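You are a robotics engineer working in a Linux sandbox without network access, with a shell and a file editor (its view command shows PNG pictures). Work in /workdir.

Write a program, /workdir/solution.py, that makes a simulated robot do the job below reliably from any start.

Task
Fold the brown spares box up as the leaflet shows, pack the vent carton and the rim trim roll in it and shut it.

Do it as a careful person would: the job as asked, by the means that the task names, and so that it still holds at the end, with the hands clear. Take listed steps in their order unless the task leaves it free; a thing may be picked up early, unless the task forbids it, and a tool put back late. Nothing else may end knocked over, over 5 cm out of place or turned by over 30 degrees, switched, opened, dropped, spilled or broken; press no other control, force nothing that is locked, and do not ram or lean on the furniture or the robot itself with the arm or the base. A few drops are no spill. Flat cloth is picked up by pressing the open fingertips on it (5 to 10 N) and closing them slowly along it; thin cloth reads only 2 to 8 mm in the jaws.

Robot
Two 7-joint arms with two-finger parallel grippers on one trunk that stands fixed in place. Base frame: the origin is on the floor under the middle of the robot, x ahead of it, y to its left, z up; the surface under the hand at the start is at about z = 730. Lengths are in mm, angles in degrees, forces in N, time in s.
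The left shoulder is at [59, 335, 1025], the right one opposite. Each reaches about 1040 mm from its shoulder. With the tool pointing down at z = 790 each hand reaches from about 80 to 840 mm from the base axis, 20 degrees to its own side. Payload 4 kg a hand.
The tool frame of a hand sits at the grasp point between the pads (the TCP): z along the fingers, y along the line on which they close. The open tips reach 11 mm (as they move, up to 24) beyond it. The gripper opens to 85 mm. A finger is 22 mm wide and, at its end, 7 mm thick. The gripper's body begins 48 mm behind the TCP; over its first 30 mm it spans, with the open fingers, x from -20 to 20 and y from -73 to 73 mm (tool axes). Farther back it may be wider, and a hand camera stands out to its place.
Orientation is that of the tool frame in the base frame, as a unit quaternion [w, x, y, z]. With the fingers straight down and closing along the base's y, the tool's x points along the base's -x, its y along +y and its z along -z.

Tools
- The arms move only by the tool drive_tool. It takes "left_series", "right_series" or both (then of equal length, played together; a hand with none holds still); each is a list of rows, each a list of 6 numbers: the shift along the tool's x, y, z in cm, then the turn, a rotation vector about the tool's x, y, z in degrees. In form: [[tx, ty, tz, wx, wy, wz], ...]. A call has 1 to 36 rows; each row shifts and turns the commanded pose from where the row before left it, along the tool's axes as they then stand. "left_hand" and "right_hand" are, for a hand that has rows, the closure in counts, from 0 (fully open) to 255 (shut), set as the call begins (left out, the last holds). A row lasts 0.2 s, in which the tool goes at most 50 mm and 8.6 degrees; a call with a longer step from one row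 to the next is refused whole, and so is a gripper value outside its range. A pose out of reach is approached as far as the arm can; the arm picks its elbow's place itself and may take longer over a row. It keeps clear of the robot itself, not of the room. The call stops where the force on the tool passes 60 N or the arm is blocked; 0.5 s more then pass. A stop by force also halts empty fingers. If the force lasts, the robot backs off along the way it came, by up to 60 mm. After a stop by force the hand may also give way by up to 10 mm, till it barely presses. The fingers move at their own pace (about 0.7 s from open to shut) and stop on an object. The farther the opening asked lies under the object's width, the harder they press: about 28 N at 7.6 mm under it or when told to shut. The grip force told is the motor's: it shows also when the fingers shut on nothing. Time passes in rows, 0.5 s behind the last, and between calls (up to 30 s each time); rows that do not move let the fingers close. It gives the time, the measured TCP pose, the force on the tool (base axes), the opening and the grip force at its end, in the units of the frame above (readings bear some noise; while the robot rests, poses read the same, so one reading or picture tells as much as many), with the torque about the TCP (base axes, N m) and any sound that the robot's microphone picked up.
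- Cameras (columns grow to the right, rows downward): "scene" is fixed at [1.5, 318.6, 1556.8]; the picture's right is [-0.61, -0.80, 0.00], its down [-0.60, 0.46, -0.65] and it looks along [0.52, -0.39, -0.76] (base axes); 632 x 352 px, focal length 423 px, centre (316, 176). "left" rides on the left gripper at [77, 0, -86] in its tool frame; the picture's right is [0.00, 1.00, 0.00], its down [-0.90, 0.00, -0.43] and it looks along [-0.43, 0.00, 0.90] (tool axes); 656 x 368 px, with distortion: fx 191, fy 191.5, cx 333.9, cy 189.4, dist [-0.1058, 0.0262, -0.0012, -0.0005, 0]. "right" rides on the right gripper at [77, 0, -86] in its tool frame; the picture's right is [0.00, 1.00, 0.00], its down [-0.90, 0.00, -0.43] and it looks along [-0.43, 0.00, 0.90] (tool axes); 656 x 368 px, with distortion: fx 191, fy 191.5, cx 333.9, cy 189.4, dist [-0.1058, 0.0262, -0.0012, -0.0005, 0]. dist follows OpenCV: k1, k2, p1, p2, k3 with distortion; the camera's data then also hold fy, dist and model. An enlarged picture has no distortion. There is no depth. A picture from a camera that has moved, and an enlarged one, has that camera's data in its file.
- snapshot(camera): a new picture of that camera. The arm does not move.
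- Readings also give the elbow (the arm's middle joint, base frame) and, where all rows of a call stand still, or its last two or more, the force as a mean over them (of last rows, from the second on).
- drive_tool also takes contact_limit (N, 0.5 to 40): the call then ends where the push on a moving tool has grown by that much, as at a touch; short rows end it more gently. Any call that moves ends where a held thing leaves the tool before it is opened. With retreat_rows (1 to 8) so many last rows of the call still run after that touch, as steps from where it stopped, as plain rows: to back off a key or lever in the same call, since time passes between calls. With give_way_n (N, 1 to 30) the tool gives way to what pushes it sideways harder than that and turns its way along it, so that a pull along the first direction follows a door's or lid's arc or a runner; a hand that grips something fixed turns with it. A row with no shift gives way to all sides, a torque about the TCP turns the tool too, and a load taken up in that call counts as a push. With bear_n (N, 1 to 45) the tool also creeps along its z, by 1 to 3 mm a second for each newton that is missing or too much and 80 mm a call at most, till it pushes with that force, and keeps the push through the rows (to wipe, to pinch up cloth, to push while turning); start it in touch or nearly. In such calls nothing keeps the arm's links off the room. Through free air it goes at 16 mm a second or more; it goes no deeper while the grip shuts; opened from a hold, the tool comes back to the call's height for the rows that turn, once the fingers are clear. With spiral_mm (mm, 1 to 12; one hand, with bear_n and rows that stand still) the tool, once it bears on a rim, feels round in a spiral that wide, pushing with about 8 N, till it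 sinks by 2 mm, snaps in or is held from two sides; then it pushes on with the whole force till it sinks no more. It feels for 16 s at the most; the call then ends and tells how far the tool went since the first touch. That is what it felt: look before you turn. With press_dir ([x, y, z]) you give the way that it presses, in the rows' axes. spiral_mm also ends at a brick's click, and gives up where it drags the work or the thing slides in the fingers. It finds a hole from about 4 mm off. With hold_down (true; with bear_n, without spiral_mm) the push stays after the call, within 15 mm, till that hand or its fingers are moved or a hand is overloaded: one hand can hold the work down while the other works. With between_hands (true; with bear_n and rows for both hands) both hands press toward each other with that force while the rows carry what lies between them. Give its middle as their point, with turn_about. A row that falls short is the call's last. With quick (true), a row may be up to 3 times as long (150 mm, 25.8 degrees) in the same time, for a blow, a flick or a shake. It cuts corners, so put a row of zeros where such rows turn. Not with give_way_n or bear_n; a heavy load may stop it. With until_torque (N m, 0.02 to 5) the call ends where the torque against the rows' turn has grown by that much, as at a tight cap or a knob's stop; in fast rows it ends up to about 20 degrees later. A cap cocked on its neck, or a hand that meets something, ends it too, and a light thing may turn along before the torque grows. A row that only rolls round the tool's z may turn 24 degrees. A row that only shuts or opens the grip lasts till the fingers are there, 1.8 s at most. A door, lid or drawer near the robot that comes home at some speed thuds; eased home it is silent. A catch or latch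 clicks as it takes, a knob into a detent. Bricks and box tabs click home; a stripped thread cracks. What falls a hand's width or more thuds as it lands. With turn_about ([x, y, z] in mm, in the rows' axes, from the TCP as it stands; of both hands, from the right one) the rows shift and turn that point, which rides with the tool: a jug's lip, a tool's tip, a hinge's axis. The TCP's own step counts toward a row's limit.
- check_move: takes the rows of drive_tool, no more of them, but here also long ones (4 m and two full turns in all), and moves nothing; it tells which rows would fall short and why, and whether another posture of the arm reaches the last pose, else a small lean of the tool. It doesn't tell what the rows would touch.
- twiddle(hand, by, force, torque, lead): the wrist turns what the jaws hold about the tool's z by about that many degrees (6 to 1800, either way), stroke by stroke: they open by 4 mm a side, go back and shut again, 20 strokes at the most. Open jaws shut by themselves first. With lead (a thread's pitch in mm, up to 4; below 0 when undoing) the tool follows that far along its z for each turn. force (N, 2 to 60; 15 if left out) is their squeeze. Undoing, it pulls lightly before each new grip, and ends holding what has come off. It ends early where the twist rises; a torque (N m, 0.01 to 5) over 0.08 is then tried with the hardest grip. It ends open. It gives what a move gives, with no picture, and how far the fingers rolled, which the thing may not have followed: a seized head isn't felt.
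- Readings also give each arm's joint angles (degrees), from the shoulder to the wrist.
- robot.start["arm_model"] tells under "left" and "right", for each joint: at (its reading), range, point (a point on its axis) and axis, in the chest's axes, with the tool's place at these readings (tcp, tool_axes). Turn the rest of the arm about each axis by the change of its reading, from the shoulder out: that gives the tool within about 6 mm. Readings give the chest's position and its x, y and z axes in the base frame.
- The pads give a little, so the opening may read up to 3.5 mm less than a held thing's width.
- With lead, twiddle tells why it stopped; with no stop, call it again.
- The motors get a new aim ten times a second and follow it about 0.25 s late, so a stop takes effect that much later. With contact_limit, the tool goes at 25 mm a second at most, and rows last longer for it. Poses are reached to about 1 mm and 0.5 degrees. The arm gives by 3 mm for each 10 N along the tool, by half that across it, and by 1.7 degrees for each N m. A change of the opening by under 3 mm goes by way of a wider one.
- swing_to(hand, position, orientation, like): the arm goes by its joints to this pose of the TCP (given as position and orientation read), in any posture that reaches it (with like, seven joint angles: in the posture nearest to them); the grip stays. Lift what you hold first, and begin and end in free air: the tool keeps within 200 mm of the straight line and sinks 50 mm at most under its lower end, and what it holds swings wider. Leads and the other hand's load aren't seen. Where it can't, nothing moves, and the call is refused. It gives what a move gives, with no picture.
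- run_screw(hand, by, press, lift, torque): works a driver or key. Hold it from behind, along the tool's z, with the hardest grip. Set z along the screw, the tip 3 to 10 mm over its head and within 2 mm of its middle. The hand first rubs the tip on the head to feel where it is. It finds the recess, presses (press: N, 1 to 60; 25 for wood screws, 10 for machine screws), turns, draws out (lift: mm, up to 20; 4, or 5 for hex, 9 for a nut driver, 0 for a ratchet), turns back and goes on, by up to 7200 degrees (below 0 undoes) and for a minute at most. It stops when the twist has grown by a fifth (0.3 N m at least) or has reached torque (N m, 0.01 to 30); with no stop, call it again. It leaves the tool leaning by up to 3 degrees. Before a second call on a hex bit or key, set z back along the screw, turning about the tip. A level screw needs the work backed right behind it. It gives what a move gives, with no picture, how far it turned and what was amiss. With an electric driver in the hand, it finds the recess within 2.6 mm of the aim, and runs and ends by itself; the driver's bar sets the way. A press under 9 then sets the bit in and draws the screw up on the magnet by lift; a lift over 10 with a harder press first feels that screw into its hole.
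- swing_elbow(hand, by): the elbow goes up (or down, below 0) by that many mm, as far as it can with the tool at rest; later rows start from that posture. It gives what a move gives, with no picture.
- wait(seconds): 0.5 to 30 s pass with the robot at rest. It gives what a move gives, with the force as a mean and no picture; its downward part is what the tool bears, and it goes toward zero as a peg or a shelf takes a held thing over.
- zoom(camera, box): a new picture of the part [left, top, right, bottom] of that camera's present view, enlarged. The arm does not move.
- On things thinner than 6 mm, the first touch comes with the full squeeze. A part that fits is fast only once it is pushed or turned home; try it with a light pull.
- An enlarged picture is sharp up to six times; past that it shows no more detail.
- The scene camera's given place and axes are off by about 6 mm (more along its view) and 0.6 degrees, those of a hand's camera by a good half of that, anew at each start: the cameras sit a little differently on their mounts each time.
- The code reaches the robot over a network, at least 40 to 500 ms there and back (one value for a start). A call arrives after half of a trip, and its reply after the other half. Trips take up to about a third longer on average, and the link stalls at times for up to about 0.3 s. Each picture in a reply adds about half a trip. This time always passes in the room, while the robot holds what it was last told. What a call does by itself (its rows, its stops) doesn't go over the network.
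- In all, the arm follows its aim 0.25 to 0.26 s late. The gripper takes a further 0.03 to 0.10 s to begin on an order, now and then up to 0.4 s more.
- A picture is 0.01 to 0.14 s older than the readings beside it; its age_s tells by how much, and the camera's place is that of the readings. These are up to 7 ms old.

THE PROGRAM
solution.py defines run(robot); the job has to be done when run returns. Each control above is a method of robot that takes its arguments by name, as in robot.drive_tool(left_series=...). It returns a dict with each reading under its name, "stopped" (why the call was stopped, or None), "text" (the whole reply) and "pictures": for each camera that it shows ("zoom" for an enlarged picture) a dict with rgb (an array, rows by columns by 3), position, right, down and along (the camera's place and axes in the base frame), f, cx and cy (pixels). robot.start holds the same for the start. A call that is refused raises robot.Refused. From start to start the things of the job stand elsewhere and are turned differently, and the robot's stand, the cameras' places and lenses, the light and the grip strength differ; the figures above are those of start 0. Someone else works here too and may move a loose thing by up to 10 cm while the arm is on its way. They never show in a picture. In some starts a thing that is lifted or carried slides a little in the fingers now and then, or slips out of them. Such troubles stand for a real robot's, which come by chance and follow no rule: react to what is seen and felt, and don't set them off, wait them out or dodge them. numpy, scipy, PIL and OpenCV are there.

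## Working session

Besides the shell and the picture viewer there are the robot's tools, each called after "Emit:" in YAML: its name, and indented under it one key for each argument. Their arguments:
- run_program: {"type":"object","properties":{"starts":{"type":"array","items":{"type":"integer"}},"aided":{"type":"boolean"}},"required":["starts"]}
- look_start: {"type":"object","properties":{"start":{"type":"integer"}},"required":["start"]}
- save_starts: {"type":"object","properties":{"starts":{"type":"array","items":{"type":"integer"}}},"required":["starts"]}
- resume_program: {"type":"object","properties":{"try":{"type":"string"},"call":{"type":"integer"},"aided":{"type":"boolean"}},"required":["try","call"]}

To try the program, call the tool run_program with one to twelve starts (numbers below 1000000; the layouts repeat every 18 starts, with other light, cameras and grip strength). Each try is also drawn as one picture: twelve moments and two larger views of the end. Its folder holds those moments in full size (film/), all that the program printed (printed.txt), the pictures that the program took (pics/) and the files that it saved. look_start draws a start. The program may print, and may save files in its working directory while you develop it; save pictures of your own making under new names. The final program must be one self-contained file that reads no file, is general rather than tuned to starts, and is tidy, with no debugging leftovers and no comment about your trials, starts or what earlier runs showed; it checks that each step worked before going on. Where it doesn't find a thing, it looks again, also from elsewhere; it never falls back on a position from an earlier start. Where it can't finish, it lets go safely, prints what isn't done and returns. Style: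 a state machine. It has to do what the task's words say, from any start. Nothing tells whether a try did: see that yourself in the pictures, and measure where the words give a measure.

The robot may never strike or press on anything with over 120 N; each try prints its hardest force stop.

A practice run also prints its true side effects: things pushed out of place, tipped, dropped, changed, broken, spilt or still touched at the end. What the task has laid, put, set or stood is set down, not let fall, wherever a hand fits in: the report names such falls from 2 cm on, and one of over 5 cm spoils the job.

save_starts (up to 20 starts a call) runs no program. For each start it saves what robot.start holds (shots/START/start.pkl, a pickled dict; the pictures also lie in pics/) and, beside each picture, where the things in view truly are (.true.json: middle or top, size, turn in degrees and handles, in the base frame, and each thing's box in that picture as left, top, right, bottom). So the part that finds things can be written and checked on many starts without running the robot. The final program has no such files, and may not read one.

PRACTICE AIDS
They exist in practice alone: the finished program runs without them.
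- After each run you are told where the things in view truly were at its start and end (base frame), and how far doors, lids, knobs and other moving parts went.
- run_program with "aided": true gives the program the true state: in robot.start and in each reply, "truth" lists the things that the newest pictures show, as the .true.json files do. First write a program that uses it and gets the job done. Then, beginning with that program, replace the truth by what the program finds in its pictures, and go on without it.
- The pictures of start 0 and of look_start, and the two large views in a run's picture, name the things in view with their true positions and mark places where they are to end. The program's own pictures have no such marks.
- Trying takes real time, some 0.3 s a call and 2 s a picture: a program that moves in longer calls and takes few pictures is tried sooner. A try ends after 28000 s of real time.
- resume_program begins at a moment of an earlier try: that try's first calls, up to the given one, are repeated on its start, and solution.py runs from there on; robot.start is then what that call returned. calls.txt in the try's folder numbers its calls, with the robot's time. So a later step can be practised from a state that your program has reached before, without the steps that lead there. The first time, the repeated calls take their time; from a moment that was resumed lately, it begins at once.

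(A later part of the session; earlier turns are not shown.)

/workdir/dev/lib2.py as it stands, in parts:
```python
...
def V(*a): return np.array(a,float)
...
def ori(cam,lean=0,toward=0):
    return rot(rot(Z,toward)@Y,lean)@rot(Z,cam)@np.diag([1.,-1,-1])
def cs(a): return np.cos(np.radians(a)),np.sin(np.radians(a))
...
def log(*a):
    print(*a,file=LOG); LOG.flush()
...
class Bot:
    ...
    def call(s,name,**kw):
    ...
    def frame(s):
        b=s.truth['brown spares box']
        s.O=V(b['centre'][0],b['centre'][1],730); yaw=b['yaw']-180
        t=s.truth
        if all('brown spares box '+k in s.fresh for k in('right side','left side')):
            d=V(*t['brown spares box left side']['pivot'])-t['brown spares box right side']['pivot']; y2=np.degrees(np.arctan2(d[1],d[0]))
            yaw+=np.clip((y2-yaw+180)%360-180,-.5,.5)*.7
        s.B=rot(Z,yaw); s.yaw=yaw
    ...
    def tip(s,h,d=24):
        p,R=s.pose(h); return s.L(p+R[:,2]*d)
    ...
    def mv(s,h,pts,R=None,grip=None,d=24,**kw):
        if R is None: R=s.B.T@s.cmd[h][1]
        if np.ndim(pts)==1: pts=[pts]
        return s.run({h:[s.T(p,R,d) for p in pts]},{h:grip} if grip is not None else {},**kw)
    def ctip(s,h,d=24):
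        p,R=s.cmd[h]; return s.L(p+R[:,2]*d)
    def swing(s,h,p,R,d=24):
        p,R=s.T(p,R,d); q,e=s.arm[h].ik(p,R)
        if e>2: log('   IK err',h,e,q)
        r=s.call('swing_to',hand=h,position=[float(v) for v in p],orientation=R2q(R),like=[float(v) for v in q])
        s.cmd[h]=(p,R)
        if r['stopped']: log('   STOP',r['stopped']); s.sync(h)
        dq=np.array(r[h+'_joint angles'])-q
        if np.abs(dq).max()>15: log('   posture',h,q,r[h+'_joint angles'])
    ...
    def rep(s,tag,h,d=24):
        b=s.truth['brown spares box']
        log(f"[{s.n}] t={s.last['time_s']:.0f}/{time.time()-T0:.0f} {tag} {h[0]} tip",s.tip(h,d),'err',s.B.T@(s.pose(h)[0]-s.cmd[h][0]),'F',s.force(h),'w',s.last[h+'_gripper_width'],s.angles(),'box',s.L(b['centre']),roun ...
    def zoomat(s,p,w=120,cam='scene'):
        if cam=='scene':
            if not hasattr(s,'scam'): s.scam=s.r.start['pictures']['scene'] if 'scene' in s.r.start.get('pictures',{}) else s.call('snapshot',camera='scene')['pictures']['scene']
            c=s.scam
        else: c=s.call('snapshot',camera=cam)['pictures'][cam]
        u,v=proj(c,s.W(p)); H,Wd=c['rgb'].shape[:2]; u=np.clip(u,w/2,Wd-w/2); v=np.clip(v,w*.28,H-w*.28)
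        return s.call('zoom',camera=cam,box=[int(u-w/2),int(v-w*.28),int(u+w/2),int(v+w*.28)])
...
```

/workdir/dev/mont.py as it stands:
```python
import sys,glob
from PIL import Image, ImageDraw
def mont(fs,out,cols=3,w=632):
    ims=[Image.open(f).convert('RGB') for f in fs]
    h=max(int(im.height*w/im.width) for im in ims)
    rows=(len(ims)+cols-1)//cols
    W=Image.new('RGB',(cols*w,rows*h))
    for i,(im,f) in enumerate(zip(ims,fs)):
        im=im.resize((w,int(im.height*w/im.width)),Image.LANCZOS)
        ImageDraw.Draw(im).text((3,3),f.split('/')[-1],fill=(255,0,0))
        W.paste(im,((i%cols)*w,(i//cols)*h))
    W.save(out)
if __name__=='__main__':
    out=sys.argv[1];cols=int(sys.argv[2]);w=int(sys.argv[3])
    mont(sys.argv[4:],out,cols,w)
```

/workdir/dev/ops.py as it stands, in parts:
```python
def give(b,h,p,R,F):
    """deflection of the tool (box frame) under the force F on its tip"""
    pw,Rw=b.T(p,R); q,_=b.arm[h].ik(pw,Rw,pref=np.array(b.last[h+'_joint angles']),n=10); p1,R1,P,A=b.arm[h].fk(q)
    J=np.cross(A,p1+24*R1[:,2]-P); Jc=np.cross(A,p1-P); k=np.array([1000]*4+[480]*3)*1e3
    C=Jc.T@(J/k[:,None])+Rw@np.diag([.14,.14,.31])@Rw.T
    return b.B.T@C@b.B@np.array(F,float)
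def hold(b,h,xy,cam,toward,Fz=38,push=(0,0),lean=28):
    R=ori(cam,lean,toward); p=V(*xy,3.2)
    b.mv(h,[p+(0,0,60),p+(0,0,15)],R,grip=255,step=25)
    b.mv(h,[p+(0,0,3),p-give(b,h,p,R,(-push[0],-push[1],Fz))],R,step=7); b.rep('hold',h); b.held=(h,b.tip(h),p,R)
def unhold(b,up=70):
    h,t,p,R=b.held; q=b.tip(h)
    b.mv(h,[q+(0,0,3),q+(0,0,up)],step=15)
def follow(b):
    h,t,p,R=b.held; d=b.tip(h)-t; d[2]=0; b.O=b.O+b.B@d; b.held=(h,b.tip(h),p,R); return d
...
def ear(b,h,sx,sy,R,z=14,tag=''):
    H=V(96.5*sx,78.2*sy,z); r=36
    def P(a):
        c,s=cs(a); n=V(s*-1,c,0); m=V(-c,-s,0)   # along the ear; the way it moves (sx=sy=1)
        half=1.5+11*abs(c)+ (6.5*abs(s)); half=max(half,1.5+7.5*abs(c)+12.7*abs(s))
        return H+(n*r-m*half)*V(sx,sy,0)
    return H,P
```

```bash
cd /workdir; d=$(ls -d runs/*|tail -1); cat $d/log.txt
```

```text
[4] t=31/20 hold l tip [-49.6   6.3   3.1] err [ 0.6 -4.5 18.2] F [-7.3  3.1 39.8] w 0.0  box [ 0.1 -1.   1. ] -0.2 0
[7] t=36/27 preload r tip [152.8   0.3   0. ] err [13.1 -2.7  6.1] F [15.8 -1.5  4.3] w 0.2  box [ 0.1 -1.   1. ] -0.2 0
[8] t=38/29 lift r tip [146.8  -0.   22.6] err [14.3 -2.1  5.6] F [18.7  1.6  5.5] w 0.2 FS=30 box [ 0.1 -1.   1. ] -0.2 0
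[9] t=39/31 rest r tip [162.7   0.2   2.2] err [-0.   0.2  1.2] F [-0.1  0.6 -0.4] w 0.2 FS=10 box [ 0.1 -1.   1. ] -0.2 0
  follow [ 0.  -0.1  0. ]
[10] t=42/36 sweep r tip [82.2 -0.1 27.6] err [ 4.1 -0.4  3.4] F [7.  2.7 2.8] w 0.2 FS=136 FFE=-3 FBE=-3 box [ 0.1 -0.9  1. ] -0.2 0
[11] t=44/38 press 147.3 r tip [77.2  0.3 21.4] err [ 8.8  2.1 15.9] F [ 6.1 -0.6 23.1] w 0.2 FS=148 FFE=-30 FBE=-30 box [ 0.1 -0.9  1. ] -0.2 0
[12] t=45/40 press 160.1 r tip [73.3  0.2 14.3] err [ 7.8  2.  14.1] F [ 6.3 -1.1 20.9] w 0.2 FS=161 FFE=-78 FBE=-77 box [ 0.1 -0.9  1. ] -0.2 0
[13] t=47/43 rest r tip [142.7   0.5  75.3] err [0.1 0.5 0.3] F [ 0.1 -0.4  0.3] w 0.2 FS=84 FFE=-37 FBE=-37 box [ 0.1 -0.9  1. ] -0.2 0
[19] t=74/65 hold l tip [50.7  6.4  3.3] err [14.1 -2.6 25.2] F [ 8.3  1.4 38.2] w 0.0 FS=84 FFE=-37 FBE=-37 box [0. 0. 1.] -0.0 0
[22] t=79/72 preload r tip [-152.1    0.2    0.2] err [-10.2   1.5   0.5] F [-15.9  -0.8   3.8] w 0.2 FS=84 FFE=-37 FBE=-37 box [0. 0. 1.] -0.0 0
[23] t=81/75 lift r tip [-145.6    0.1   23.8] err [-10.3   1.9   0.6] F [-16.8  -0.3   4.9] w 0.2 NS=32 FS=84 FFE=-37 FBE=-37 box [0. 0. 1.] -0.0 0
[24] t=82/77 rest r tip [-162.    -0.4    1.6] err [ 0.6 -0.3  0.6] F [ 0.1  0.8 -0.4] w 0.2 NS=10 FS=84 FFE=-37 FBE=-37 box [0. 0. 1.] -0.0 0
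  follow [-0.1 -0.1  0. ]
[25] t=86/82 sweep r tip [-80.4   0.6  27.9] err [-1.6  1.2  2.1] F [-5.3 -1.5  6.9] w 0.2 NS=137 FS=84 NFE=-4 FFE=-37 NBE=-4 FBE=-37 box [0.1 0.1 1. ] -0.0 0
[26] t=87/84 press 148.7 r tip [-75.4   0.6  21.5] err [-3.  3. 11.] F [-8.4 -2.2 21.6] w 0.2 NS=149 FS=84 NFE=-32 FFE=-37 NBE=-32 FBE=-37 box [0.1 0.1 1. ] -0.0 0
[27] t=88/86 press 160.2 r tip [-72.    0.7  14.7] err [-2.   3.1  8.7] F [-4.1 -0.  16.3] w 0.2 NS=160 FS=84 NFE=-76 FFE=-37 NBE=-76 FBE=-37 box [0.1 0.1 1. ] -0.0 0
[28] t=90/90 rest r tip [-142.8   -0.5   76.1] err [-0.2 -0.5  1.1] F [ 0.6 -0.5  0.1] w 0.2 NS=84 FS=84 NFE=-36 FFE=-37 NBE=-36 FBE=-37 box [0.1 0.1 1. ] -0.0 0
SIDES DONE 28
[31] t=96/97 hold l tip [ 0.1 40.9  3.3] err [ 4.4 -1.3 13.4] F [ 0.7  1.5 26. ] w 0.0 NS=83 FS=84 NFE=-36 FFE=-37 NBE=-36 FBE=-37 box [ 0.1 -1.   1. ] -0.0 0
[32] t=98/99 ear start r tip [-135.3  -88.8   14.3] err [-0.9  0.3  0.3] F [-0.2 -0.5 -0.2] w 0.2 NS=83 FS=84 NFE=-36 FFE=-37 NBE=-36 FBE=-37 box [ 0.1 -1.   1. ] -0.0 0
[33] t=101/104 ear 80 r tip [-63.6 -99.   14.6] err [0.1 0.5 0.6] F [ 0.1 -0.1 -0.5] w 0.2 NS=90 FS=84 NFE=-36 FFE=-37 NBE=81 FBE=-37 box [ 0.1 -1.   1. ] -0.0 0
[34] t=102/107 ear 140 r tip [-61.7 -59.6  14.3] err [-0.2  1.   0.3] F [ 0.8 -0.  -0.7] w 0.2 NS=85 FS=84 NFE=-36 FFE=-37 NBE=138 FBE=-37 box [ 0.1 -1.   1. ] -0.0 0
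[35] t=103/108 ear 150 r tip [-65.9 -53.7  14.9] err [0.1 0.6 0.9] F [ 0.4 -0.8 -0.7] w 0.2 NS=82 FS=84 NFE=-36 FFE=-37 NBE=147 FBE=-37 box [ 0.1 -1.   1. ] -0.0 0
[36] t=104/109 ear 160 r tip [-69.9 -49.3  14.9] err [ 1.  -0.1  0.9] F [ 0.3 -1.2 -1.1] w 0.2 NS=82 FS=84 NFE=-36 FFE=-37 NBE=156 FBE=-37 box [ 0.1 -1.   1. ] -0.0 0
[37] t=105/110 ear 170 r tip [-76.5 -44.3  15. ] err [0.4 0.8 1. ] F [ 0.1 -0.3 -0.5] w 0.2 NS=82 FS=84 NFE=-36 FFE=-37 NBE=167 FBE=-37 box [ 0.1 -1.   1. ] -0.0 0
[39] t=108/115 ear rest r tip [ -73.5 -109.6   85. ] err [-0.2  0.6  1. ] F [-1.  -0.6 -0.2] w 0.2 NS=82 FS=84 NFE=-36 FFE=-37 NBE=88 FBE=-37 box [ 0.1 -1.   1. ] -0.0 0
[40] t=111/120 ear start r tip [135.1 -90.2  15.1] err [ 0.7 -1.1  1.1] F [-0.   1.3  0.8] w 0.2 NS=82 FS=84 NFE=-36 FFE=-37 NBE=88 FBE=-37 box [ 0.1 -1.   1. ] -0.0 0
[41] t=114/125 ear 80 r tip [  63.6 -101.1   15.1] err [-0.2 -1.5  1.1] F [-0.7 -1.1 -0.4] w 0.2 NS=82 FS=92 NFE=-36 FFE=-37 NBE=88 FBE=78 box [ 0.1 -1.   1. ] -0.0 0
[42] t=116/128 ear 140 r tip [ 60.9 -62.3  14.4] err [-0.7 -1.7  0.4] F [-0.6 -0.5 -0.2] w 0.2 NS=82 FS=85 NFE=-36 FFE=-37 NBE=88 FBE=136 box [ 0.1 -1.   1. ] -0.0 0
[43] t=116/129 ear 150 r tip [ 64.7 -55.   14. ] err [-1.4 -0.8  0. ] F [-0.5 -0.3 -0.2] w 0.2 NS=82 FS=82 NFE=-36 FFE=-37 NBE=88 FBE=145 box [ 0.1 -1.   1. ] -0.0 0
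[44] t=117/130 ear 160 r tip [ 70.2 -49.2  14.8] err [-0.8  0.   0.8] F [-0.6 -0.2  0.2] w 0.2 NS=82 FS=82 NFE=-36 FFE=-37 NBE=88 FBE=156 box [ 0.1 -1.   1. ] -0.0 0
[45] t=118/132 ear 170 r tip [ 75.9 -45.3  15.2] err [-1.2 -0.2  1.2] F [-1.  -0.5  0.5] w 0.2 NS=82 FS=82 NFE=-36 FFE=-37 NBE=88 FBE=166 box [ 0.1 -1.   1. ] -0.0 0
[47] t=122/138 ear rest r tip [  74.6 -109.6   83.1] err [ 1.   0.6 -0.9] F [ 0.1  0.5 -0.1] w 0.2 NS=82 FS=82 NFE=-36 FFE=-37 NBE=88 FBE=87 box [ 0.1 -1.   1. ] -0.0 0
```

```bash
cd /workdir; tail -3 runs/015_start4/calls.txt | cut -c1-200; cat >> dev/ops.py <<'E'
def ears(b,h,sy,R,top=170):
    for sx in(-1,1):
        H,P=ear(b,h,sx,sy,R)
        b.mv(h,[b.ctip(h)*V(1,1,0)+(0,0,90),P(-55)+(0,0,70),P(-55)],R,grip=255)
        b.mv(h,[P(a) for a in list(range(-40,top-14,15))+[top,top]]); b.rep('ear',h)
        b.mv(h,[P(a) for a in range(top-15,59,-15)]+[P(60)+(0,0,70)]); b.rep('ear rest',h)
def cnt(w): return int(np.clip(np.interp(w,[0,42,85.3],[255,128,0]),0,255))
E
cat dev/lib2.py dev/ops.py > solution.py; cat >> solution.py <<'E'
def run(robot):
    b=Bot(robot); b.call('snapshot',camera='scene'); b.call('wait',seconds=.5); b.frame()
    b.mv('left',b.tip('left')+(0,0,100)); b.mv('left',(0,200,150)); b.mv('right',(0,-150,150))
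    b.swing('right',(0,-80,120),ori(180,28,270)); b.swing('left',(-50,150,120),ori(180))
    hold(b,'right',(0,-45),180,270,Fz=30,push=(0,3))
    h='left';R=ori(180)
    ears(b,h,1,R)
    log('EARS DONE',b.n)
    o=Y;H=V(0,81.7,0);L=94.8
    def P(th,r,up=0,half=6.5):
        c,s=cs(th); return H+o*(r*c+half)+Z*(r*s+up)
    C=np.array([give(b,h,P(0,L),R,e) for e in np.eye(3)]).T
    def F(th,fr,ft=1.2):
        c,s=cs(th); return C@(o*(fr*c+ft*s)+Z*(fr*s-ft*c))
    b.mv(h,[P(0,L+7,80),P(0,L+7,10)],R,step=30); b.mv(h,P(0,L+7,-1),R,step=6)
    b.mv(h,P(0,L)-C@(o*9+Z*3),R,step=6); b.rep('preload',h)
    b.mv(h,[P(t,L-t/10,-.5)-F(t,8) for t in (7,14,21,28)],R); b.rep('lift',h)
    b.zoomat((0,110,20),140)
    b.mv(h,[P(20,L+15),P(0,L+15,1)],R); b.rep('rest',h); log('  follow',follow(b))
    for ts in[(0,8,16,24,32),(40,48,56),(64,72),(80,88)]:
        b.mv(h,[P(t,L-4-t/12,max(1-t,-12),6.5+min(t/4,6.2)) for t in ts],R); b.rep(f'sweep {ts[-1]}',h)
    b.zoomat((0,90,40),140)
    H2=V(0,77,46.5)
    def Q(el,r):
        c,s=cs(el); return H2+V(0,-r*c+6.5,r*s+1.5)
    for ts in[(85,75),(60,),(45,),(30,),(15,)]:
        b.mv(h,[Q(t,31) for t in ts],R); b.rep(f'top {ts[-1]}',h)
    b.zoomat((0,90,40),140)
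    p=b.ctip(h); log('TOP DONE',b.n)
    b.mv(h,[p+(0,11,0),p+(0,22,0),p+(0,22,0)],R,grip=cnt(45),d=22); b.rep('opened',h,22)
    b.zoomat((0,90,40),140)
    for z in(48,40,30,20,10):
        b.mv(h,(0,67.5,z),R,d=22,step=6); b.rep(f'down {z}',h,22)
    b.zoomat((0,90,40),140)
    for w in(36,28,20,14,8,0):
        b.mv(h,[(0,84-max(w,10)/2,7)]*2,R,d=23.5,grip=cnt(w)); b.rep(f'close {w}',h); log(b.last['left_grasp_force'])
    b.zoomat((0,90,40),140)
    b.mv(h,[(0,78,7)]*3,R,grip=cnt(40)); b.mv(h,(0,78,100),step=15); b.rep('released',h)
    b.mv(h,(0,200,150)); unhold(b); b.mv('right',(0,-200,150)); b.rep('end',h); b.zoomat((0,50,20),140)
E
```

```text
45 118.3 s drive_tool
46 118.5 s zoom
47 122.0 s drive_tool
```

Emit:
resume_program:
  try: "015_start4"
  call: 47
  aided: true

```text
start 4: the program ran to its end; ended at 204 s after 54 calls; force stops 0; side effects: none; picture: runs/016_start4/film.png
truly, at the start (base frame, mm): brown spares box middle [466.0, -7.0, 731.0], turned 174.0 degrees; vent carton middle [385.0, 251.0, 744.0], turned 99.0 degrees; brown spares box inside top [466.0, -9.0, 733.0], turned 174.0 degrees; rim trim roll middle [594.0, 234.0, 740.0], turned 11.0 degrees; brown spares box inner wall middle [482.0, 147.0, 731.0], turned to 0.0 degrees (shut 90.0, open 0.0); brown spares box back wall middle [456.0, -111.0, 731.0], turned to -0.0 degrees (shut 90.0, open 0.0); brown spares box wall top middle [479.0, 122.0, 731.0], turned to -0.0 degrees (shut 90.0, open 0.0); brown spares box front wall middle [477.0, 96.0, 731.0], turned to -0.0 degrees (shut 90.0, open 0.0); brown spares box lid middle [446.0, -210.0, 731.0], turned to 0.0 degrees (shut 90.0, open 0.0); brown spares box right back ear middle [337.0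, -98.0, 731.0], turned to 0.0 degrees (shut 90.0, open 0.0); brown spares box left front ear middle [595.0, 87.0, 731.0], turned to -0.0 degrees (shut 90.0, open 0.0); brown spares box left back ear middle [574.0, -123.0, 731.0], turned to 0.0 degrees (shut 90.0, open 0.0); brown spares box right side middle [348.0, 5.0, 731.0], turned to 0.0 degrees (shut 90.0, open 0.0); brown spares box right lid wing middle [337.0, -201.0, 731.0], turned to 0.0 degrees (shut 90.0, open 0.0); brown spares box left side middle [585.0, -19.0, 731.0], turned to 0.0 degrees (shut 90.0, open 0.0); brown spares box left lid wing middle [554.0, -224.0, 731.0], turned to 0.0 degrees (shut 90.0, open 0.0)
truly, at the end (base frame, mm): brown spares box middle [463.0, -5.0, 731.0], turned 174.0 degrees; vent carton middle [385.0, 251.0, 744.0], turned 99.0 degrees; brown spares box inside top [462.0, -7.0, 733.0], turned 174.0 degrees; rim trim roll middle [594.0, 234.0, 740.0], turned 11.0 degrees; brown spares box lid middle [443.0, -207.0, 732.0], turned to -0.2 degrees (shut 90.0, open 0.0); brown spares box inner wall middle [477.0, 150.0, 732.0], turned to 0.0 degrees (shut 90.0, open 0.0); brown spares box wall top middle [475.0, 124.0, 732.0], turned to -0.1 degrees (shut 90.0, open 0.0); brown spares box lid flap middle [434.0, -302.0, 732.0], turned to 0.0 degrees (shut 90.0, open 0.0); brown spares box front wall middle [473.0, 99.0, 732.0], turned to 0.0 degrees (shut 90.0, open 0.0); brown spares box left lid wing middle [551.0, -221.0, 732.0], turned to 0.0 degrees (shut 90.0, open 0.0); brown spares box left front ear middle [543.0, 66.0, 760.0], turned to 89.0 degrees (shut 90.0, open 0.0); brown spares box back wall middle [452.0, -109.0, 732.0], turned to 0.2 degrees (shut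 90.0, open 0.0); brown spares box right lid wing middle [334.0, -200.0, 732.0], turned to 0.0 degrees (shut 90.0, open 0.0); brown spares box right front ear middle [398.0, 81.0, 759.0], turned to 87.1 degrees (shut 90.0, open 0.0); brown spares box left back ear middle [531.0, -91.0, 759.0], turned to 87.4 degrees (shut 90.0, open 0.0); brown spares box right back ear middle [379.0, -77.0, 758.0], turned to 87.1 degrees (shut 90.0, open 0.0)
truly, parts that move: brown spares box inner wall turns from 90 (shut) to 0 (open) degrees: 0 at the start, 0 to 13.5 on the way, 0 at the end; brown spares box back wall turns from 90 (shut) to 0 (open) degrees: -0 at the start, -0 to 0.3 on the way, 0.2 at the end; brown spares box wall top turns from 90 (shut) to 0 (open) degrees: -0 at the start, -0.1 to 14.7 on the way, -0.1 at the end; brown spares box front wall turns from 90 (shut) to 0 (open) degrees: -0 at the start, -0 to 13.3 on the way, 0 at the end; brown spares box lid turns from 90 (shut) to 0 (open) degrees: 0 at the start, -0.3 to 0 on the way, -0.2 at the end; brown spares box right back ear turns from 90 (shut) to 0 (open) degrees: 0 at the start, -75.7 to 166 on the way, 87.1 at the end; brown spares box left front ear turns from 90 (shut) to 0 (open) degrees: -0 at the start, -77.3 to 170.5 on the way, 89 at the end; brown spares box left back ear turns from 90 (shut) to 0 (open) degrees: 0 at the start, -77.2 to 165.9 on the way, 87.4 at the end
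```

```bash
cd /workdir; d=$(ls -d runs/*|tail -1); cat $d/log.txt | sed 's/NBE=[^ ]* //;s/FBE=[^ ]* //'; python3 dev/mont.py m1.png 4 480 $d/pics/*zoom.png
```

```text
[9] t=141/118 hold r tip [ -0.5 -44.5   3.1] err [ 3.7  2.7 15.3] F [-0.2 -4.1 30.2] w 0.0 NS=82 FS=82 NFE=-35 FFE=-37? box [-2.2  1.8  1. ] -0.2 0
[11] t=148/125 ear l tip [-76.7  44.2  14.1] err [ 0.4 -0.7  0.1] F [ 0.9  0.3 -0.5] w 0.1 NS=79 FS=82 NFE=163 FFE=-37? box [-2.2  1.8  1. ] -0.2 0
[12] t=151/128 ear rest l tip [-73.8 110.2  84. ] err [-0.4 -0.   0. ] F [ 0.  -0.2 -0.8] w 0.1 NS=79 FS=82 NFE=87 FFE=-37? box [-2.2  1.8  1. ] -0.2 0
[14] t=158/135 ear l tip [77.  45.4 13.7] err [ 0.   0.4 -0.3] F [-0.7  0.1  0. ] w 0.1 NS=79 FS=78 NFE=87 FFE=170 box [-2.3  2.8  1. ] -0.2 0
[15] t=160/139 ear rest l tip [ 72.4 109.9  83. ] err [-1.  -0.3 -1. ] F [-0.1  0.9  1.1] w 0.1 NS=79 FS=78 NFE=87 FFE=89 box [-2.3  2.8  1. ] -0.2 0
EARS DONE 15
[18] t=165/145 preload l tip [  0.2 183.7  -0.1] err [0.7 7.1 0.8] F [1.9 9.2 2.6] w 0.1 NS=79 FS=78 NFE=87 FFE=89 box [-2.3  2.8  1. ] -0.2 0
[19] t=166/147 lift l tip [  0.2 170.9  41.4] err [ 0.8  6.9 -0.4] F [-0.   8.4  2.1] w 0.1 NS=79 FS=78 NFE=87 FFE=89 FW=13 WT=15 IW=13 box [-2.3  2.8  1. ] -0.2 0
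[22] t=168/150 rest l tip [ -1.6 198.9   1.4] err [-1.5  1.   0.4] F [0.2 0.1 0. ] w 0.1 NS=79 FS=78 NFE=87 FFE=89 FW=1 box [-2.3  2.8  1. ] -0.2 0
  follow [0.1 0.4 0. ]
[23] t=170/152 sweep 32 l tip [  0.1 169.3  35.5] err [0.1 0.3 0.8] F [-0.2 -0.7  0. ] w 0.1 NS=79 FS=78 NFE=87 FFE=89 box [-2.3  2.4  1. ] -0.2 0
[24] t=171/154 sweep 56 l tip [  0.7 142.5  60.4] err [ 0.7 -0.   1. ] F [ 0.7 -0.5  0. ] w 0.1 NS=79 FS=78 NFE=87 FFE=89 box [-2.3  2.4  1. ] -0.2 0
[25] t=173/155 sweep 72 l tip [  0.4 120.7  67.8] err [ 0.4  0.1 -0.8] F [ 0.4 -0.1 -0.4] w 0.1 NS=79 FS=78 NFE=87 FFE=89 box [-2.3  2.4  1. ] -0.2 0
[26] t=174/157 sweep 88 l tip [-0.8 98.3 70.7] err [-0.8  1.1 -0.7] F [ 0.3 -0.9  0.3] w 0.1 NS=79 FS=78 NFE=87 FFE=89 box [-2.3  2.4  1. ] -0.2 0
[28] t=175/159 top 75 l tip [-0.4 76.1 76.6] err [-0.3  0.6 -1.3] F [0.1 0.3 0.7] w 0.1 NS=79 FS=78 NFE=87 FFE=89 box [-2.3  2.4  1. ] -0.2 0
[29] t=176/160 top 60 l tip [-0.8 68.3 74.7] err [-0.7  0.3 -0.1] F [-0.6 -0.6 -0.1] w 0.1 NS=79 FS=78 NFE=87 FFE=89 box [-2.3  2.4  1. ] -0.2 0
[30] t=177/162 top 45 l tip [-0.6 61.2 69.5] err [-0.5 -0.4 -0.4] F [ 1.4 -0.1 -0.5] w 0.1 NS=79 FS=78 NFE=87 FFE=89 box [-2.3  2.4  1. ] -0.2 0
[31] t=178/163 top 30 l tip [ 0.3 56.8 63.3] err [ 0.3  0.2 -0.2] F [-0.6 -0.2  0.3] w 0.1 NS=79 FS=78 NFE=87 FFE=89 box [-2.3  2.4  1. ] -0.2 0
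[32] t=179/164 top 15 l tip [-0.1 53.6 55.7] err [-0.1  0.1 -0.3] F [ 0.  -0.1  0. ] w 0.1 NS=79 FS=78 NFE=87 FFE=89 box [-2.3  2.4  1. ] -0.2 0
TOP DONE 33
[34] t=181/166 opened l tip [-0.7 76.5 56.1] err [-0.7  1.   0.1] F [-0.5 -0.3  0.2] w 45.5 NS=79 FS=78 NFE=87 FFE=89 box [-2.3  2.4  1. ] -0.2 0
[36] t=182/168 down 48 l tip [-0.4 67.2 48. ] err [-0.3 -0.2  0. ] F [ 0.  -0.4  0.8] w 45.5 NS=79 FS=78 NFE=87 FFE=89 box [-2.3  2.4  1. ] -0.2 0
[37] t=183/169 down 40 l tip [-0.5 66.6 39.9] err [-0.5 -0.9 -0.1] F [-0.3  0.4 -0.3] w 45.5 NS=79 FS=78 NFE=87 FFE=89 box [-2.3  2.4  1. ] -0.2 0
[38] t=184/170 down 30 l tip [-0.8 67.2 29.6] err [-0.7 -0.3 -0.4] F [-0.2  0.5 -0.1] w 45.5 NS=79 FS=78 NFE=87 FFE=89 box [-2.3  2.4  1. ] -0.2 0
[39] t=186/172 down 20 l tip [-0.  67.5 19.5] err [ 0.   0.  -0.5] F [ 0.6  0.4 -0.1] w 45.5 NS=79 FS=78 NFE=87 FFE=89 box [-2.3  2.4  1. ] -0.2 0
[40] t=187/173 down 10 l tip [-0.4 67.1  9.5] err [-0.3 -0.3 -0.5] F [-0.2 -0.3 -0.1] w 45.5 NS=79 FS=78 NFE=87 FFE=89 box [-2.3  2.4  1. ] -0.2 0
[42] t=188/176 close 36 l tip [-0.1 66.5  7. ] err [-0.1  0.6  0.5] F [-0.2 -0.6  0.9] w 36.3 NS=79 FS=78 NFE=87 FFE=89 box [-2.3  2.4  1. ] -0.2 0
0.2
[43] t=189/177 close 28 l tip [ 0.5 69.9  7.1] err [ 0.5 -0.   0.6] F [-0.8  0.3  0.3] w 28.3 NS=79 FS=78 NFE=87 FFE=89 box [-2.3  2.4  1. ] -0.2 0
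0.1
[44] t=190/178 close 20 l tip [ 0.3 73.5  7.5] err [ 0.3 -0.4  1. ] F [-0.2 -0.9 -0.1] w 20.3 NS=79 FS=78 NFE=87 FFE=89 box [-2.3  2.4  1. ] -0.2 0
0.0
[45] t=192/180 close 14 l tip [-0.2 77.3  6.4] err [-0.2  0.3 -0.1] F [-0.1 -0.2 -0.2] w 14.3 NS=79 FS=78 NFE=87 FFE=89 box [-2.3  2.4  1. ] -0.2 0
0.0
[46] t=193/182 close 8 l tip [ 0.3 79.3  6.8] err [0.3 0.4 0.3] F [ 0.2  0.1 -0.5] w 9.0 NS=79 FS=78 NFE=87 FFE=89 box [-2.3  2.4  1. ] -0.2 0
0.0
[47] t=194/183 close 0 l tip [ 0.3 79.5  6.5] err [0.2 0.6 0. ] F [0.2 0.1 0.1] w 0.1 NS=79 FS=78 NFE=87 FFE=89 box [-2.3  2.4  1. ] -0.2 0
20.3
[50] t=198/188 released l tip [ -0.6  78.1 100.3] err [-0.6  0.2  0.3] F [-0.4  0.6  0. ] w 39.9 NS=79 FS=78 NFE=87 FFE=89 box [-2.3  2.4  1. ] -0.2 0
[53] t=204/194 end l tip [ -0.1 199.5 149.2] err [-0.1 -0.4 -0.8] F [ 0.9 -0.  -0.6] w 39.9 NS=79? FS=78? NFE=87 FFE=89 box [-2.3  2.4  1. ] -0.2 0
```

View /workdir/m1.png

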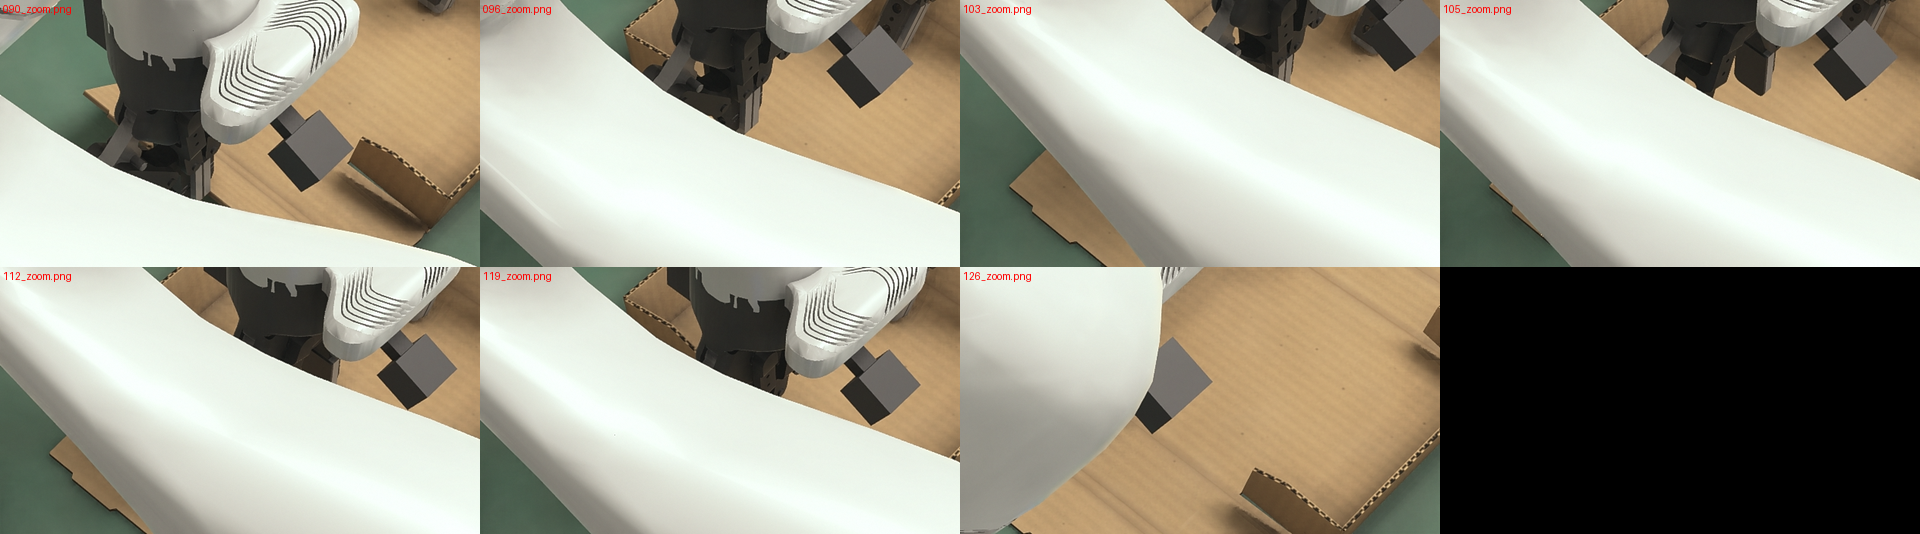

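```bash
cd /workdir; sed -n 60,64p runs/016_start4/calls.txt; cat dev/lib2.py dev/ops.py > solution.py; cat >> solution.py <<'E'
def run(robot):
    b=Bot(robot); b.call('snapshot',camera='scene'); b.call('snapshot',camera='left'); b.call('wait',seconds=.5); b.frame()
    h='left';R=ori(180); b.held=('right',b.tip('right'),0,0)
    o=Y;H=V(0,81.7,0);L=94.8
    def P(th,r,up=0,half=6.5):
        c,s=cs(th); return H+o*(r*c+half)+Z*(r*s+up)
    C=np.array([give(b,h,P(0,L),R,e) for e in np.eye(3)]).T
    def F(th,fr,ft=1.2):
        c,s=cs(th); return C@(o*(fr*c+ft*s)+Z*(fr*s-ft*c))
    def look(): b.call('snapshot',camera='left')
    b.mv(h,[P(0,L+7,80),P(0,L+7,10)],R,step=30); b.mv(h,P(0,L+7,-1),R,step=6)
    b.mv(h,P(0,L)-C@(o*9+Z*3),R,step=6); b.rep('preload',h)
    b.mv(h,[P(t,L-t/8,-.5)-F(t,max(8-t/10,4)) for t in (7,14,21,28,35,42,49)],R); b.rep('lift',h)
    for ts in[(56,63,70),(77,84,91),(98,105)]:
        b.mv(h,[P(t,L-t/8,-.5)-F(t,4) for t in ts],R); b.rep(f'sweep {ts[-1]}',h)
    look()
    H2=V(0,77,46.5)
    def Q(el,r):
        c,s=cs(el); return H2+V(0,-r*c+6.5,r*s+1.5)
    for ts in[(45,),(30,),(15,)]:
        b.mv(h,[Q(t,31) for t in ts],R); b.rep(f'top {ts[-1]}',h)
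    look()
    p=b.ctip(h); log('TOP DONE',b.n)
    b.mv(h,[p+(0,11,0),p+(0,22,0),p+(0,22,0)],R,grip=cnt(45),d=22); b.rep('opened',h,22)
    look()
    for z in(48,40,30,20,10):
        b.mv(h,(0,67.5,z),R,d=22,step=6); b.rep(f'down {z}',h,22)
    look()
    for w in(36,28,20,14,8,0):
        b.mv(h,[(0,84-max(w,10)/2,7)]*2,R,d=23.5,grip=cnt(w)); b.rep(f'close {w}',h); log(b.last['left_grasp_force'])
    look()
    b.mv(h,[(0,78,7)]*3,R,grip=cnt(40)); b.mv(h,(0,78,100),step=15); b.rep('released',h);look()
    b.mv(h,(0,200,150)); unhold(b); b.mv('right',(0,-200,150)); b.rep('end',h); look()
E
```

```text
60 153.4 s drive_tool
61 157.5 s drive_tool
62 160.2 s drive_tool
63 162.5 s drive_tool
64 163.6 s drive_tool
```

Emit:
resume_program:
  try: "016_start4"
  call: 62
  aided: true

```text
start 4: the program ran to its end; ended at 201 s after 37 calls; force stops 0; side effects: none; picture: runs/017_start4/film.png
truly, at the start (base frame, mm): brown spares box middle [466.0, -7.0, 731.0], turned 174.0 degrees; vent carton middle [385.0, 251.0, 744.0], turned 99.0 degrees; brown spares box inside top [466.0, -9.0, 733.0], turned 174.0 degrees; rim trim roll middle [594.0, 234.0, 740.0], turned 11.0 degrees; brown spares box inner wall middle [482.0, 147.0, 731.0], turned to 0.0 degrees (shut 90.0, open 0.0); brown spares box back wall middle [456.0, -111.0, 731.0], turned to -0.0 degrees (shut 90.0, open 0.0); brown spares box wall top middle [479.0, 122.0, 731.0], turned to -0.0 degrees (shut 90.0, open 0.0); brown spares box front wall middle [477.0, 96.0, 731.0], turned to -0.0 degrees (shut 90.0, open 0.0); brown spares box lid middle [446.0, -210.0, 731.0], turned to 0.0 degrees (shut 90.0, open 0.0); brown spares box right back ear middle [337.0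, -98.0, 731.0], turned to 0.0 degrees (shut 90.0, open 0.0); brown spares box left front ear middle [595.0, 87.0, 731.0], turned to -0.0 degrees (shut 90.0, open 0.0); brown spares box left back ear middle [574.0, -123.0, 731.0], turned to 0.0 degrees (shut 90.0, open 0.0); brown spares box right side middle [348.0, 5.0, 731.0], turned to 0.0 degrees (shut 90.0, open 0.0); brown spares box right lid wing middle [337.0, -201.0, 731.0], turned to 0.0 degrees (shut 90.0, open 0.0); brown spares box left side middle [585.0, -19.0, 731.0], turned to 0.0 degrees (shut 90.0, open 0.0); brown spares box left lid wing middle [554.0, -224.0, 731.0], turned to 0.0 degrees (shut 90.0, open 0.0)
truly, at the end (base frame, mm): brown spares box middle [460.0, -6.0, 731.0], turned 174.0 degrees; vent carton middle [385.0, 251.0, 744.0], turned 99.0 degrees; brown spares box inside top [460.0, -8.0, 733.0], turned 174.0 degrees; rim trim roll middle [594.0, 234.0, 740.0], turned 11.0 degrees; brown spares box lid middle [440.0, -208.0, 732.0], turned to -0.0 degrees (shut 90.0, open 0.0); brown spares box lid flap middle [431.0, -302.0, 732.0], turned to 0.0 degrees (shut 90.0, open 0.0); brown spares box inner wall middle [475.0, 149.0, 732.0], turned to -0.0 degrees (shut 90.0, open 0.0); brown spares box back wall middle [450.0, -110.0, 732.0], turned to 0.0 degrees (shut 90.0, open 0.0); brown spares box wall top middle [473.0, 124.0, 732.0], turned to 0.0 degrees (shut 90.0, open 0.0); brown spares box left lid wing middle [549.0, -222.0, 732.0], turned to 0.0 degrees (shut 90.0, open 0.0); brown spares box right lid wing middle [331.0, -201.0, 732.0], turned to 0.0 degrees (shut 90.0, open 0.0); brown spares box left back ear middle [528.0, -92.0, 759.0], turned to 87.4 degrees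 (shut 90.0, open 0.0); brown spares box right back ear middle [377.0, -78.0, 759.0], turned to 87.1 degrees (shut 90.0, open 0.0); brown spares box front wall middle [470.0, 98.0, 732.0], turned to 0.1 degrees (shut 90.0, open 0.0); brown spares box right front ear middle [395.0, 82.0, 759.0], turned to 83.6 degrees (shut 90.0, open 0.0); brown spares box left front ear middle [541.0, 66.0, 759.0], turned to 88.7 degrees (shut 90.0, open 0.0)
truly, parts that move: brown spares box inner wall turns from 90 (shut) to 0 (open) degrees: 0 at the start, 0 to 0 on the way, -0 at the end; brown spares box back wall turns from 90 (shut) to 0 (open) degrees: -0 at the start, -0 to 0.2 on the way, 0 at the end; brown spares box wall top turns from 90 (shut) to 0 (open) degrees: -0 at the start, -0 to -0 on the way, 0 at the end; brown spares box front wall turns from 90 (shut) to 0 (open) degrees: -0 at the start, -0 to 0.1 on the way, 0.1 at the end; brown spares box lid turns from 90 (shut) to 0 (open) degrees: 0 at the start, -0.2 to 0 on the way, -0 at the end; brown spares box right back ear turns from 90 (shut) to 0 (open) degrees: 0 at the start, 0 to 87.1 on the way, 87.1 at the end; brown spares box left front ear turns from 90 (shut) to 0 (open) degrees: -0 at the start, -36.6 to 171.9 on the way, 88.7 at the end; brown spares box left back ear turns from 90 (shut) to 0 (open) degrees: 0 at the start, 0 to 87.5 on the way, 87.4 at the end
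```

```bash
cd /workdir; d=$(ls -d runs/*|tail -1); cat $d/log.txt | sed 's/NBE=[^ ]* //;s/FBE=[^ ]* //'; python3 dev/mont.py m1.png 3 600 $(ls $d/pics/*left.png | tail -6)
```

```text
[6] t=166/49 preload l tip [  0.9 178.1   2.6] err [1.4 1.7 3.5] F [-0.2  2.2  3.4] w 0.1 NS=78 FS=78 NFE=84 FFE=89 box [0. 0. 1.] 0.2 0
[7] t=168/52 lift l tip [  0.8 145.4  67.8] err [1.2 1.6 2.3] F [-0.4 -0.6  0. ] w 0.1 NS=78 FS=78 NFE=84 FFE=89 box [0. 0. 1.] 0.2 0
[8] t=170/54 sweep 70 l tip [  0.5 117.1  80.3] err [1.1 1.3 1.5] F [-0.9  0.1  0.1] w 0.1 NS=78 FS=78 NFE=84 FFE=89 box [0. 0. 1.] 0.2 0
[9] t=171/56 sweep 91 l tip [-0.1 87.2 83.7] err [0.6 1.1 2.8] F [ 0.2 -0.5  0.4] w 0.1 NS=78 FS=78 NFE=84 FFE=89 box [0. 0. 1.] 0.2 0
[10] t=173/57 sweep 105 l tip [ 0.  67.9 78. ] err [0.8 0.7 1.7] F [-0.1 -0.   1.4] w 0.1 NS=78 FS=78 NFE=84 FFE=89 box [0. 0. 1.] 0.2 0
[12] t=174/60 top 45 l tip [ 2.3 62.7 71.8] err [2.3 1.2 1.9] F [0.1 0.3 0.3] w 0.1 NS=78 FS=78 NFE=84 FFE=89 box [0. 0. 1.] 0.2 0
[13] t=175/61 top 30 l tip [ 1.5 57.8 65.2] err [1.5 1.2 1.7] F [0.3 0.2 0. ] w 0.1 NS=78 FS=78 NFE=84 FFE=89 box [0. 0. 1.] 0.2 0
[14] t=176/62 top 15 l tip [ 1.3 54.4 58.3] err [1.3 0.9 2.3] F [-0.9  0.  -0.7] w 0.1 NS=78 FS=78 NFE=84 FFE=89 box [0. 0. 1.] 0.2 0
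TOP DONE 15
[16] t=178/65 opened l tip [ 1.2 76.  58.4] err [1.2 0.6 2.4] F [ 0.2 -0.8 -0.4] w 45.8 NS=78 FS=78 NFE=84 FFE=89 box [0. 0. 1.] 0.2 0
[18] t=179/68 down 48 l tip [ 2.  67.4 49.8] err [ 2.  -0.   1.8] F [0.1 0.2 0.4] w 45.8 NS=78 FS=78 NFE=84 FFE=89 box [0. 0. 1.] 0.2 0
[19] t=180/69 down 40 l tip [ 1.5 68.4 41.6] err [1.5 1.  1.6] F [0.8 1.3 0.6] w 45.8 NS=78 FS=78 NFE=84 FFE=89 box [0. 0. 1.] 0.2 0
[20] t=181/70 down 30 l tip [ 1.5 68.4 32. ] err [1.5 1.  2. ] F [ 0.1  0.3 -0.5] w 45.8 NS=78 FS=78 NFE=84 FFE=89 box [0. 0. 1.] 0.2 0
[21] t=182/72 down 20 l tip [ 0.4 68.7 22.1] err [0.4 1.3 2.1] F [-1.2  0.8  0.3] w 45.8 NS=78 FS=78 NFE=84 FFE=89 box [0. 0. 1.] 0.2 0
[22] t=184/73 down 10 l tip [ 1.4 67.3 12. ] err [ 1.4 -0.1  2. ] F [-0.7 -0.3  0.4] w 45.8 NS=78 FS=78 NFE=84 FFE=89 box [0. 0. 1.] 0.2 0
[24] t=185/75 close 36 l tip [ 1.3 66.3  8.3] err [1.3 0.4 1.8] F [-0.3 -0.2  0.2] w 36.1 NS=78 FS=78 NFE=84 FFE=89 box [0. 0. 1.] 0.2 0
0.1
[25] t=186/77 close 28 l tip [ 1.7 70.8  7.9] err [1.7 0.9 1.4] F [ 0.   0.9 -0.3] w 28.1 NS=78 FS=78 NFE=84 FFE=89 box [0. 0. 1.] 0.2 0
0.1
[26] t=187/78 close 20 l tip [ 1.9 74.5  8. ] err [1.9 0.6 1.5] F [-0.2 -0.7  0. ] w 20.6 NS=78 FS=78 NFE=84 FFE=89 box [0. 0. 1.] 0.2 0
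0.0
[27] t=188/79 close 14 l tip [ 1.4 77.9  8.5] err [1.4 1.  2. ] F [-0.1 -0.1  0.2] w 14.2 NS=78 FS=78 NFE=84 FFE=89 box [0. 0. 1.] 0.2 0
0.0
[28] t=189/80 close 8 l tip [ 1.8 79.9  8.5] err [1.8 1.  2. ] F [ 0.6 -0.6 -0.2] w 8.8 NS=78 FS=78 NFE=84 FFE=89 box [0. 0. 1.] 0.2 0
0.1
[29] t=191/82 close 0 l tip [ 1.6 79.8  8.8] err [1.5 0.9 2.3] F [-0.  -0.1  0.2] w 0.1 NS=78 FS=78 NFE=84 FFE=89 box [0. 0. 1.] 0.2 0
19.4
[32] t=195/87 released l tip [  0.8  79.5 102. ] err [0.7 1.6 2. ] F [ 1.3  0.  -0.6] w 40.0 NS=78 FS=78 NFE=84 FFE=89 box [0. 0. 1.] 0.2 0
[36] t=200/96 end l tip [  1.  201.9 152.6] err [0.9 2.  2.6] F [-0.8 -0.8 -0.3] w 40.0 NS=78? FS=78? NFE=84 FFE=89 box [-1.9 -1.2  1. ] -0.8 0
```

View /workdir/m1.png

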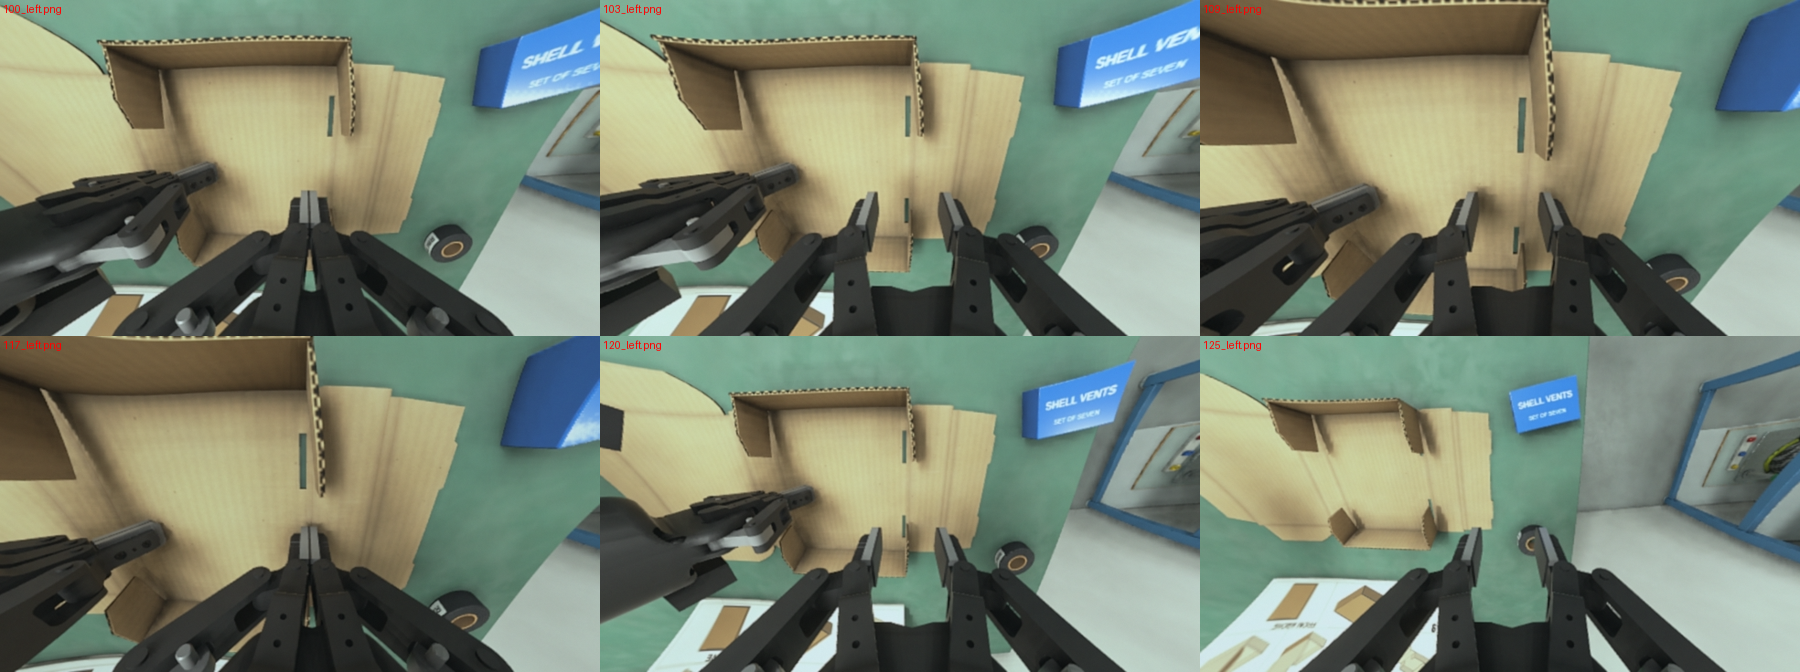

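```bash
cd /workdir; python3 - <<'E'
s=open('solution.py').read()
s=s.replace("    o=Y;H=V(0,81.7,0);L=94.8\n","    o=Y;H=V(0,81.7,0);L=94.8; b.swing(h,(0,170,100),R)\n")
s=s.replace("b.mv(h,P(0,L+7,-1),R,step=6)\n    b.mv(h,P(0,L)-C@(o*9+Z*3)","b.mv(h,P(0,L+7,-2),R,step=6); b.rep('table',h)\n    b.mv(h,P(0,L)-C@(o*9+Z*4)")
open('solution.py','w').write(s)
E
```

```text
(no output)
```

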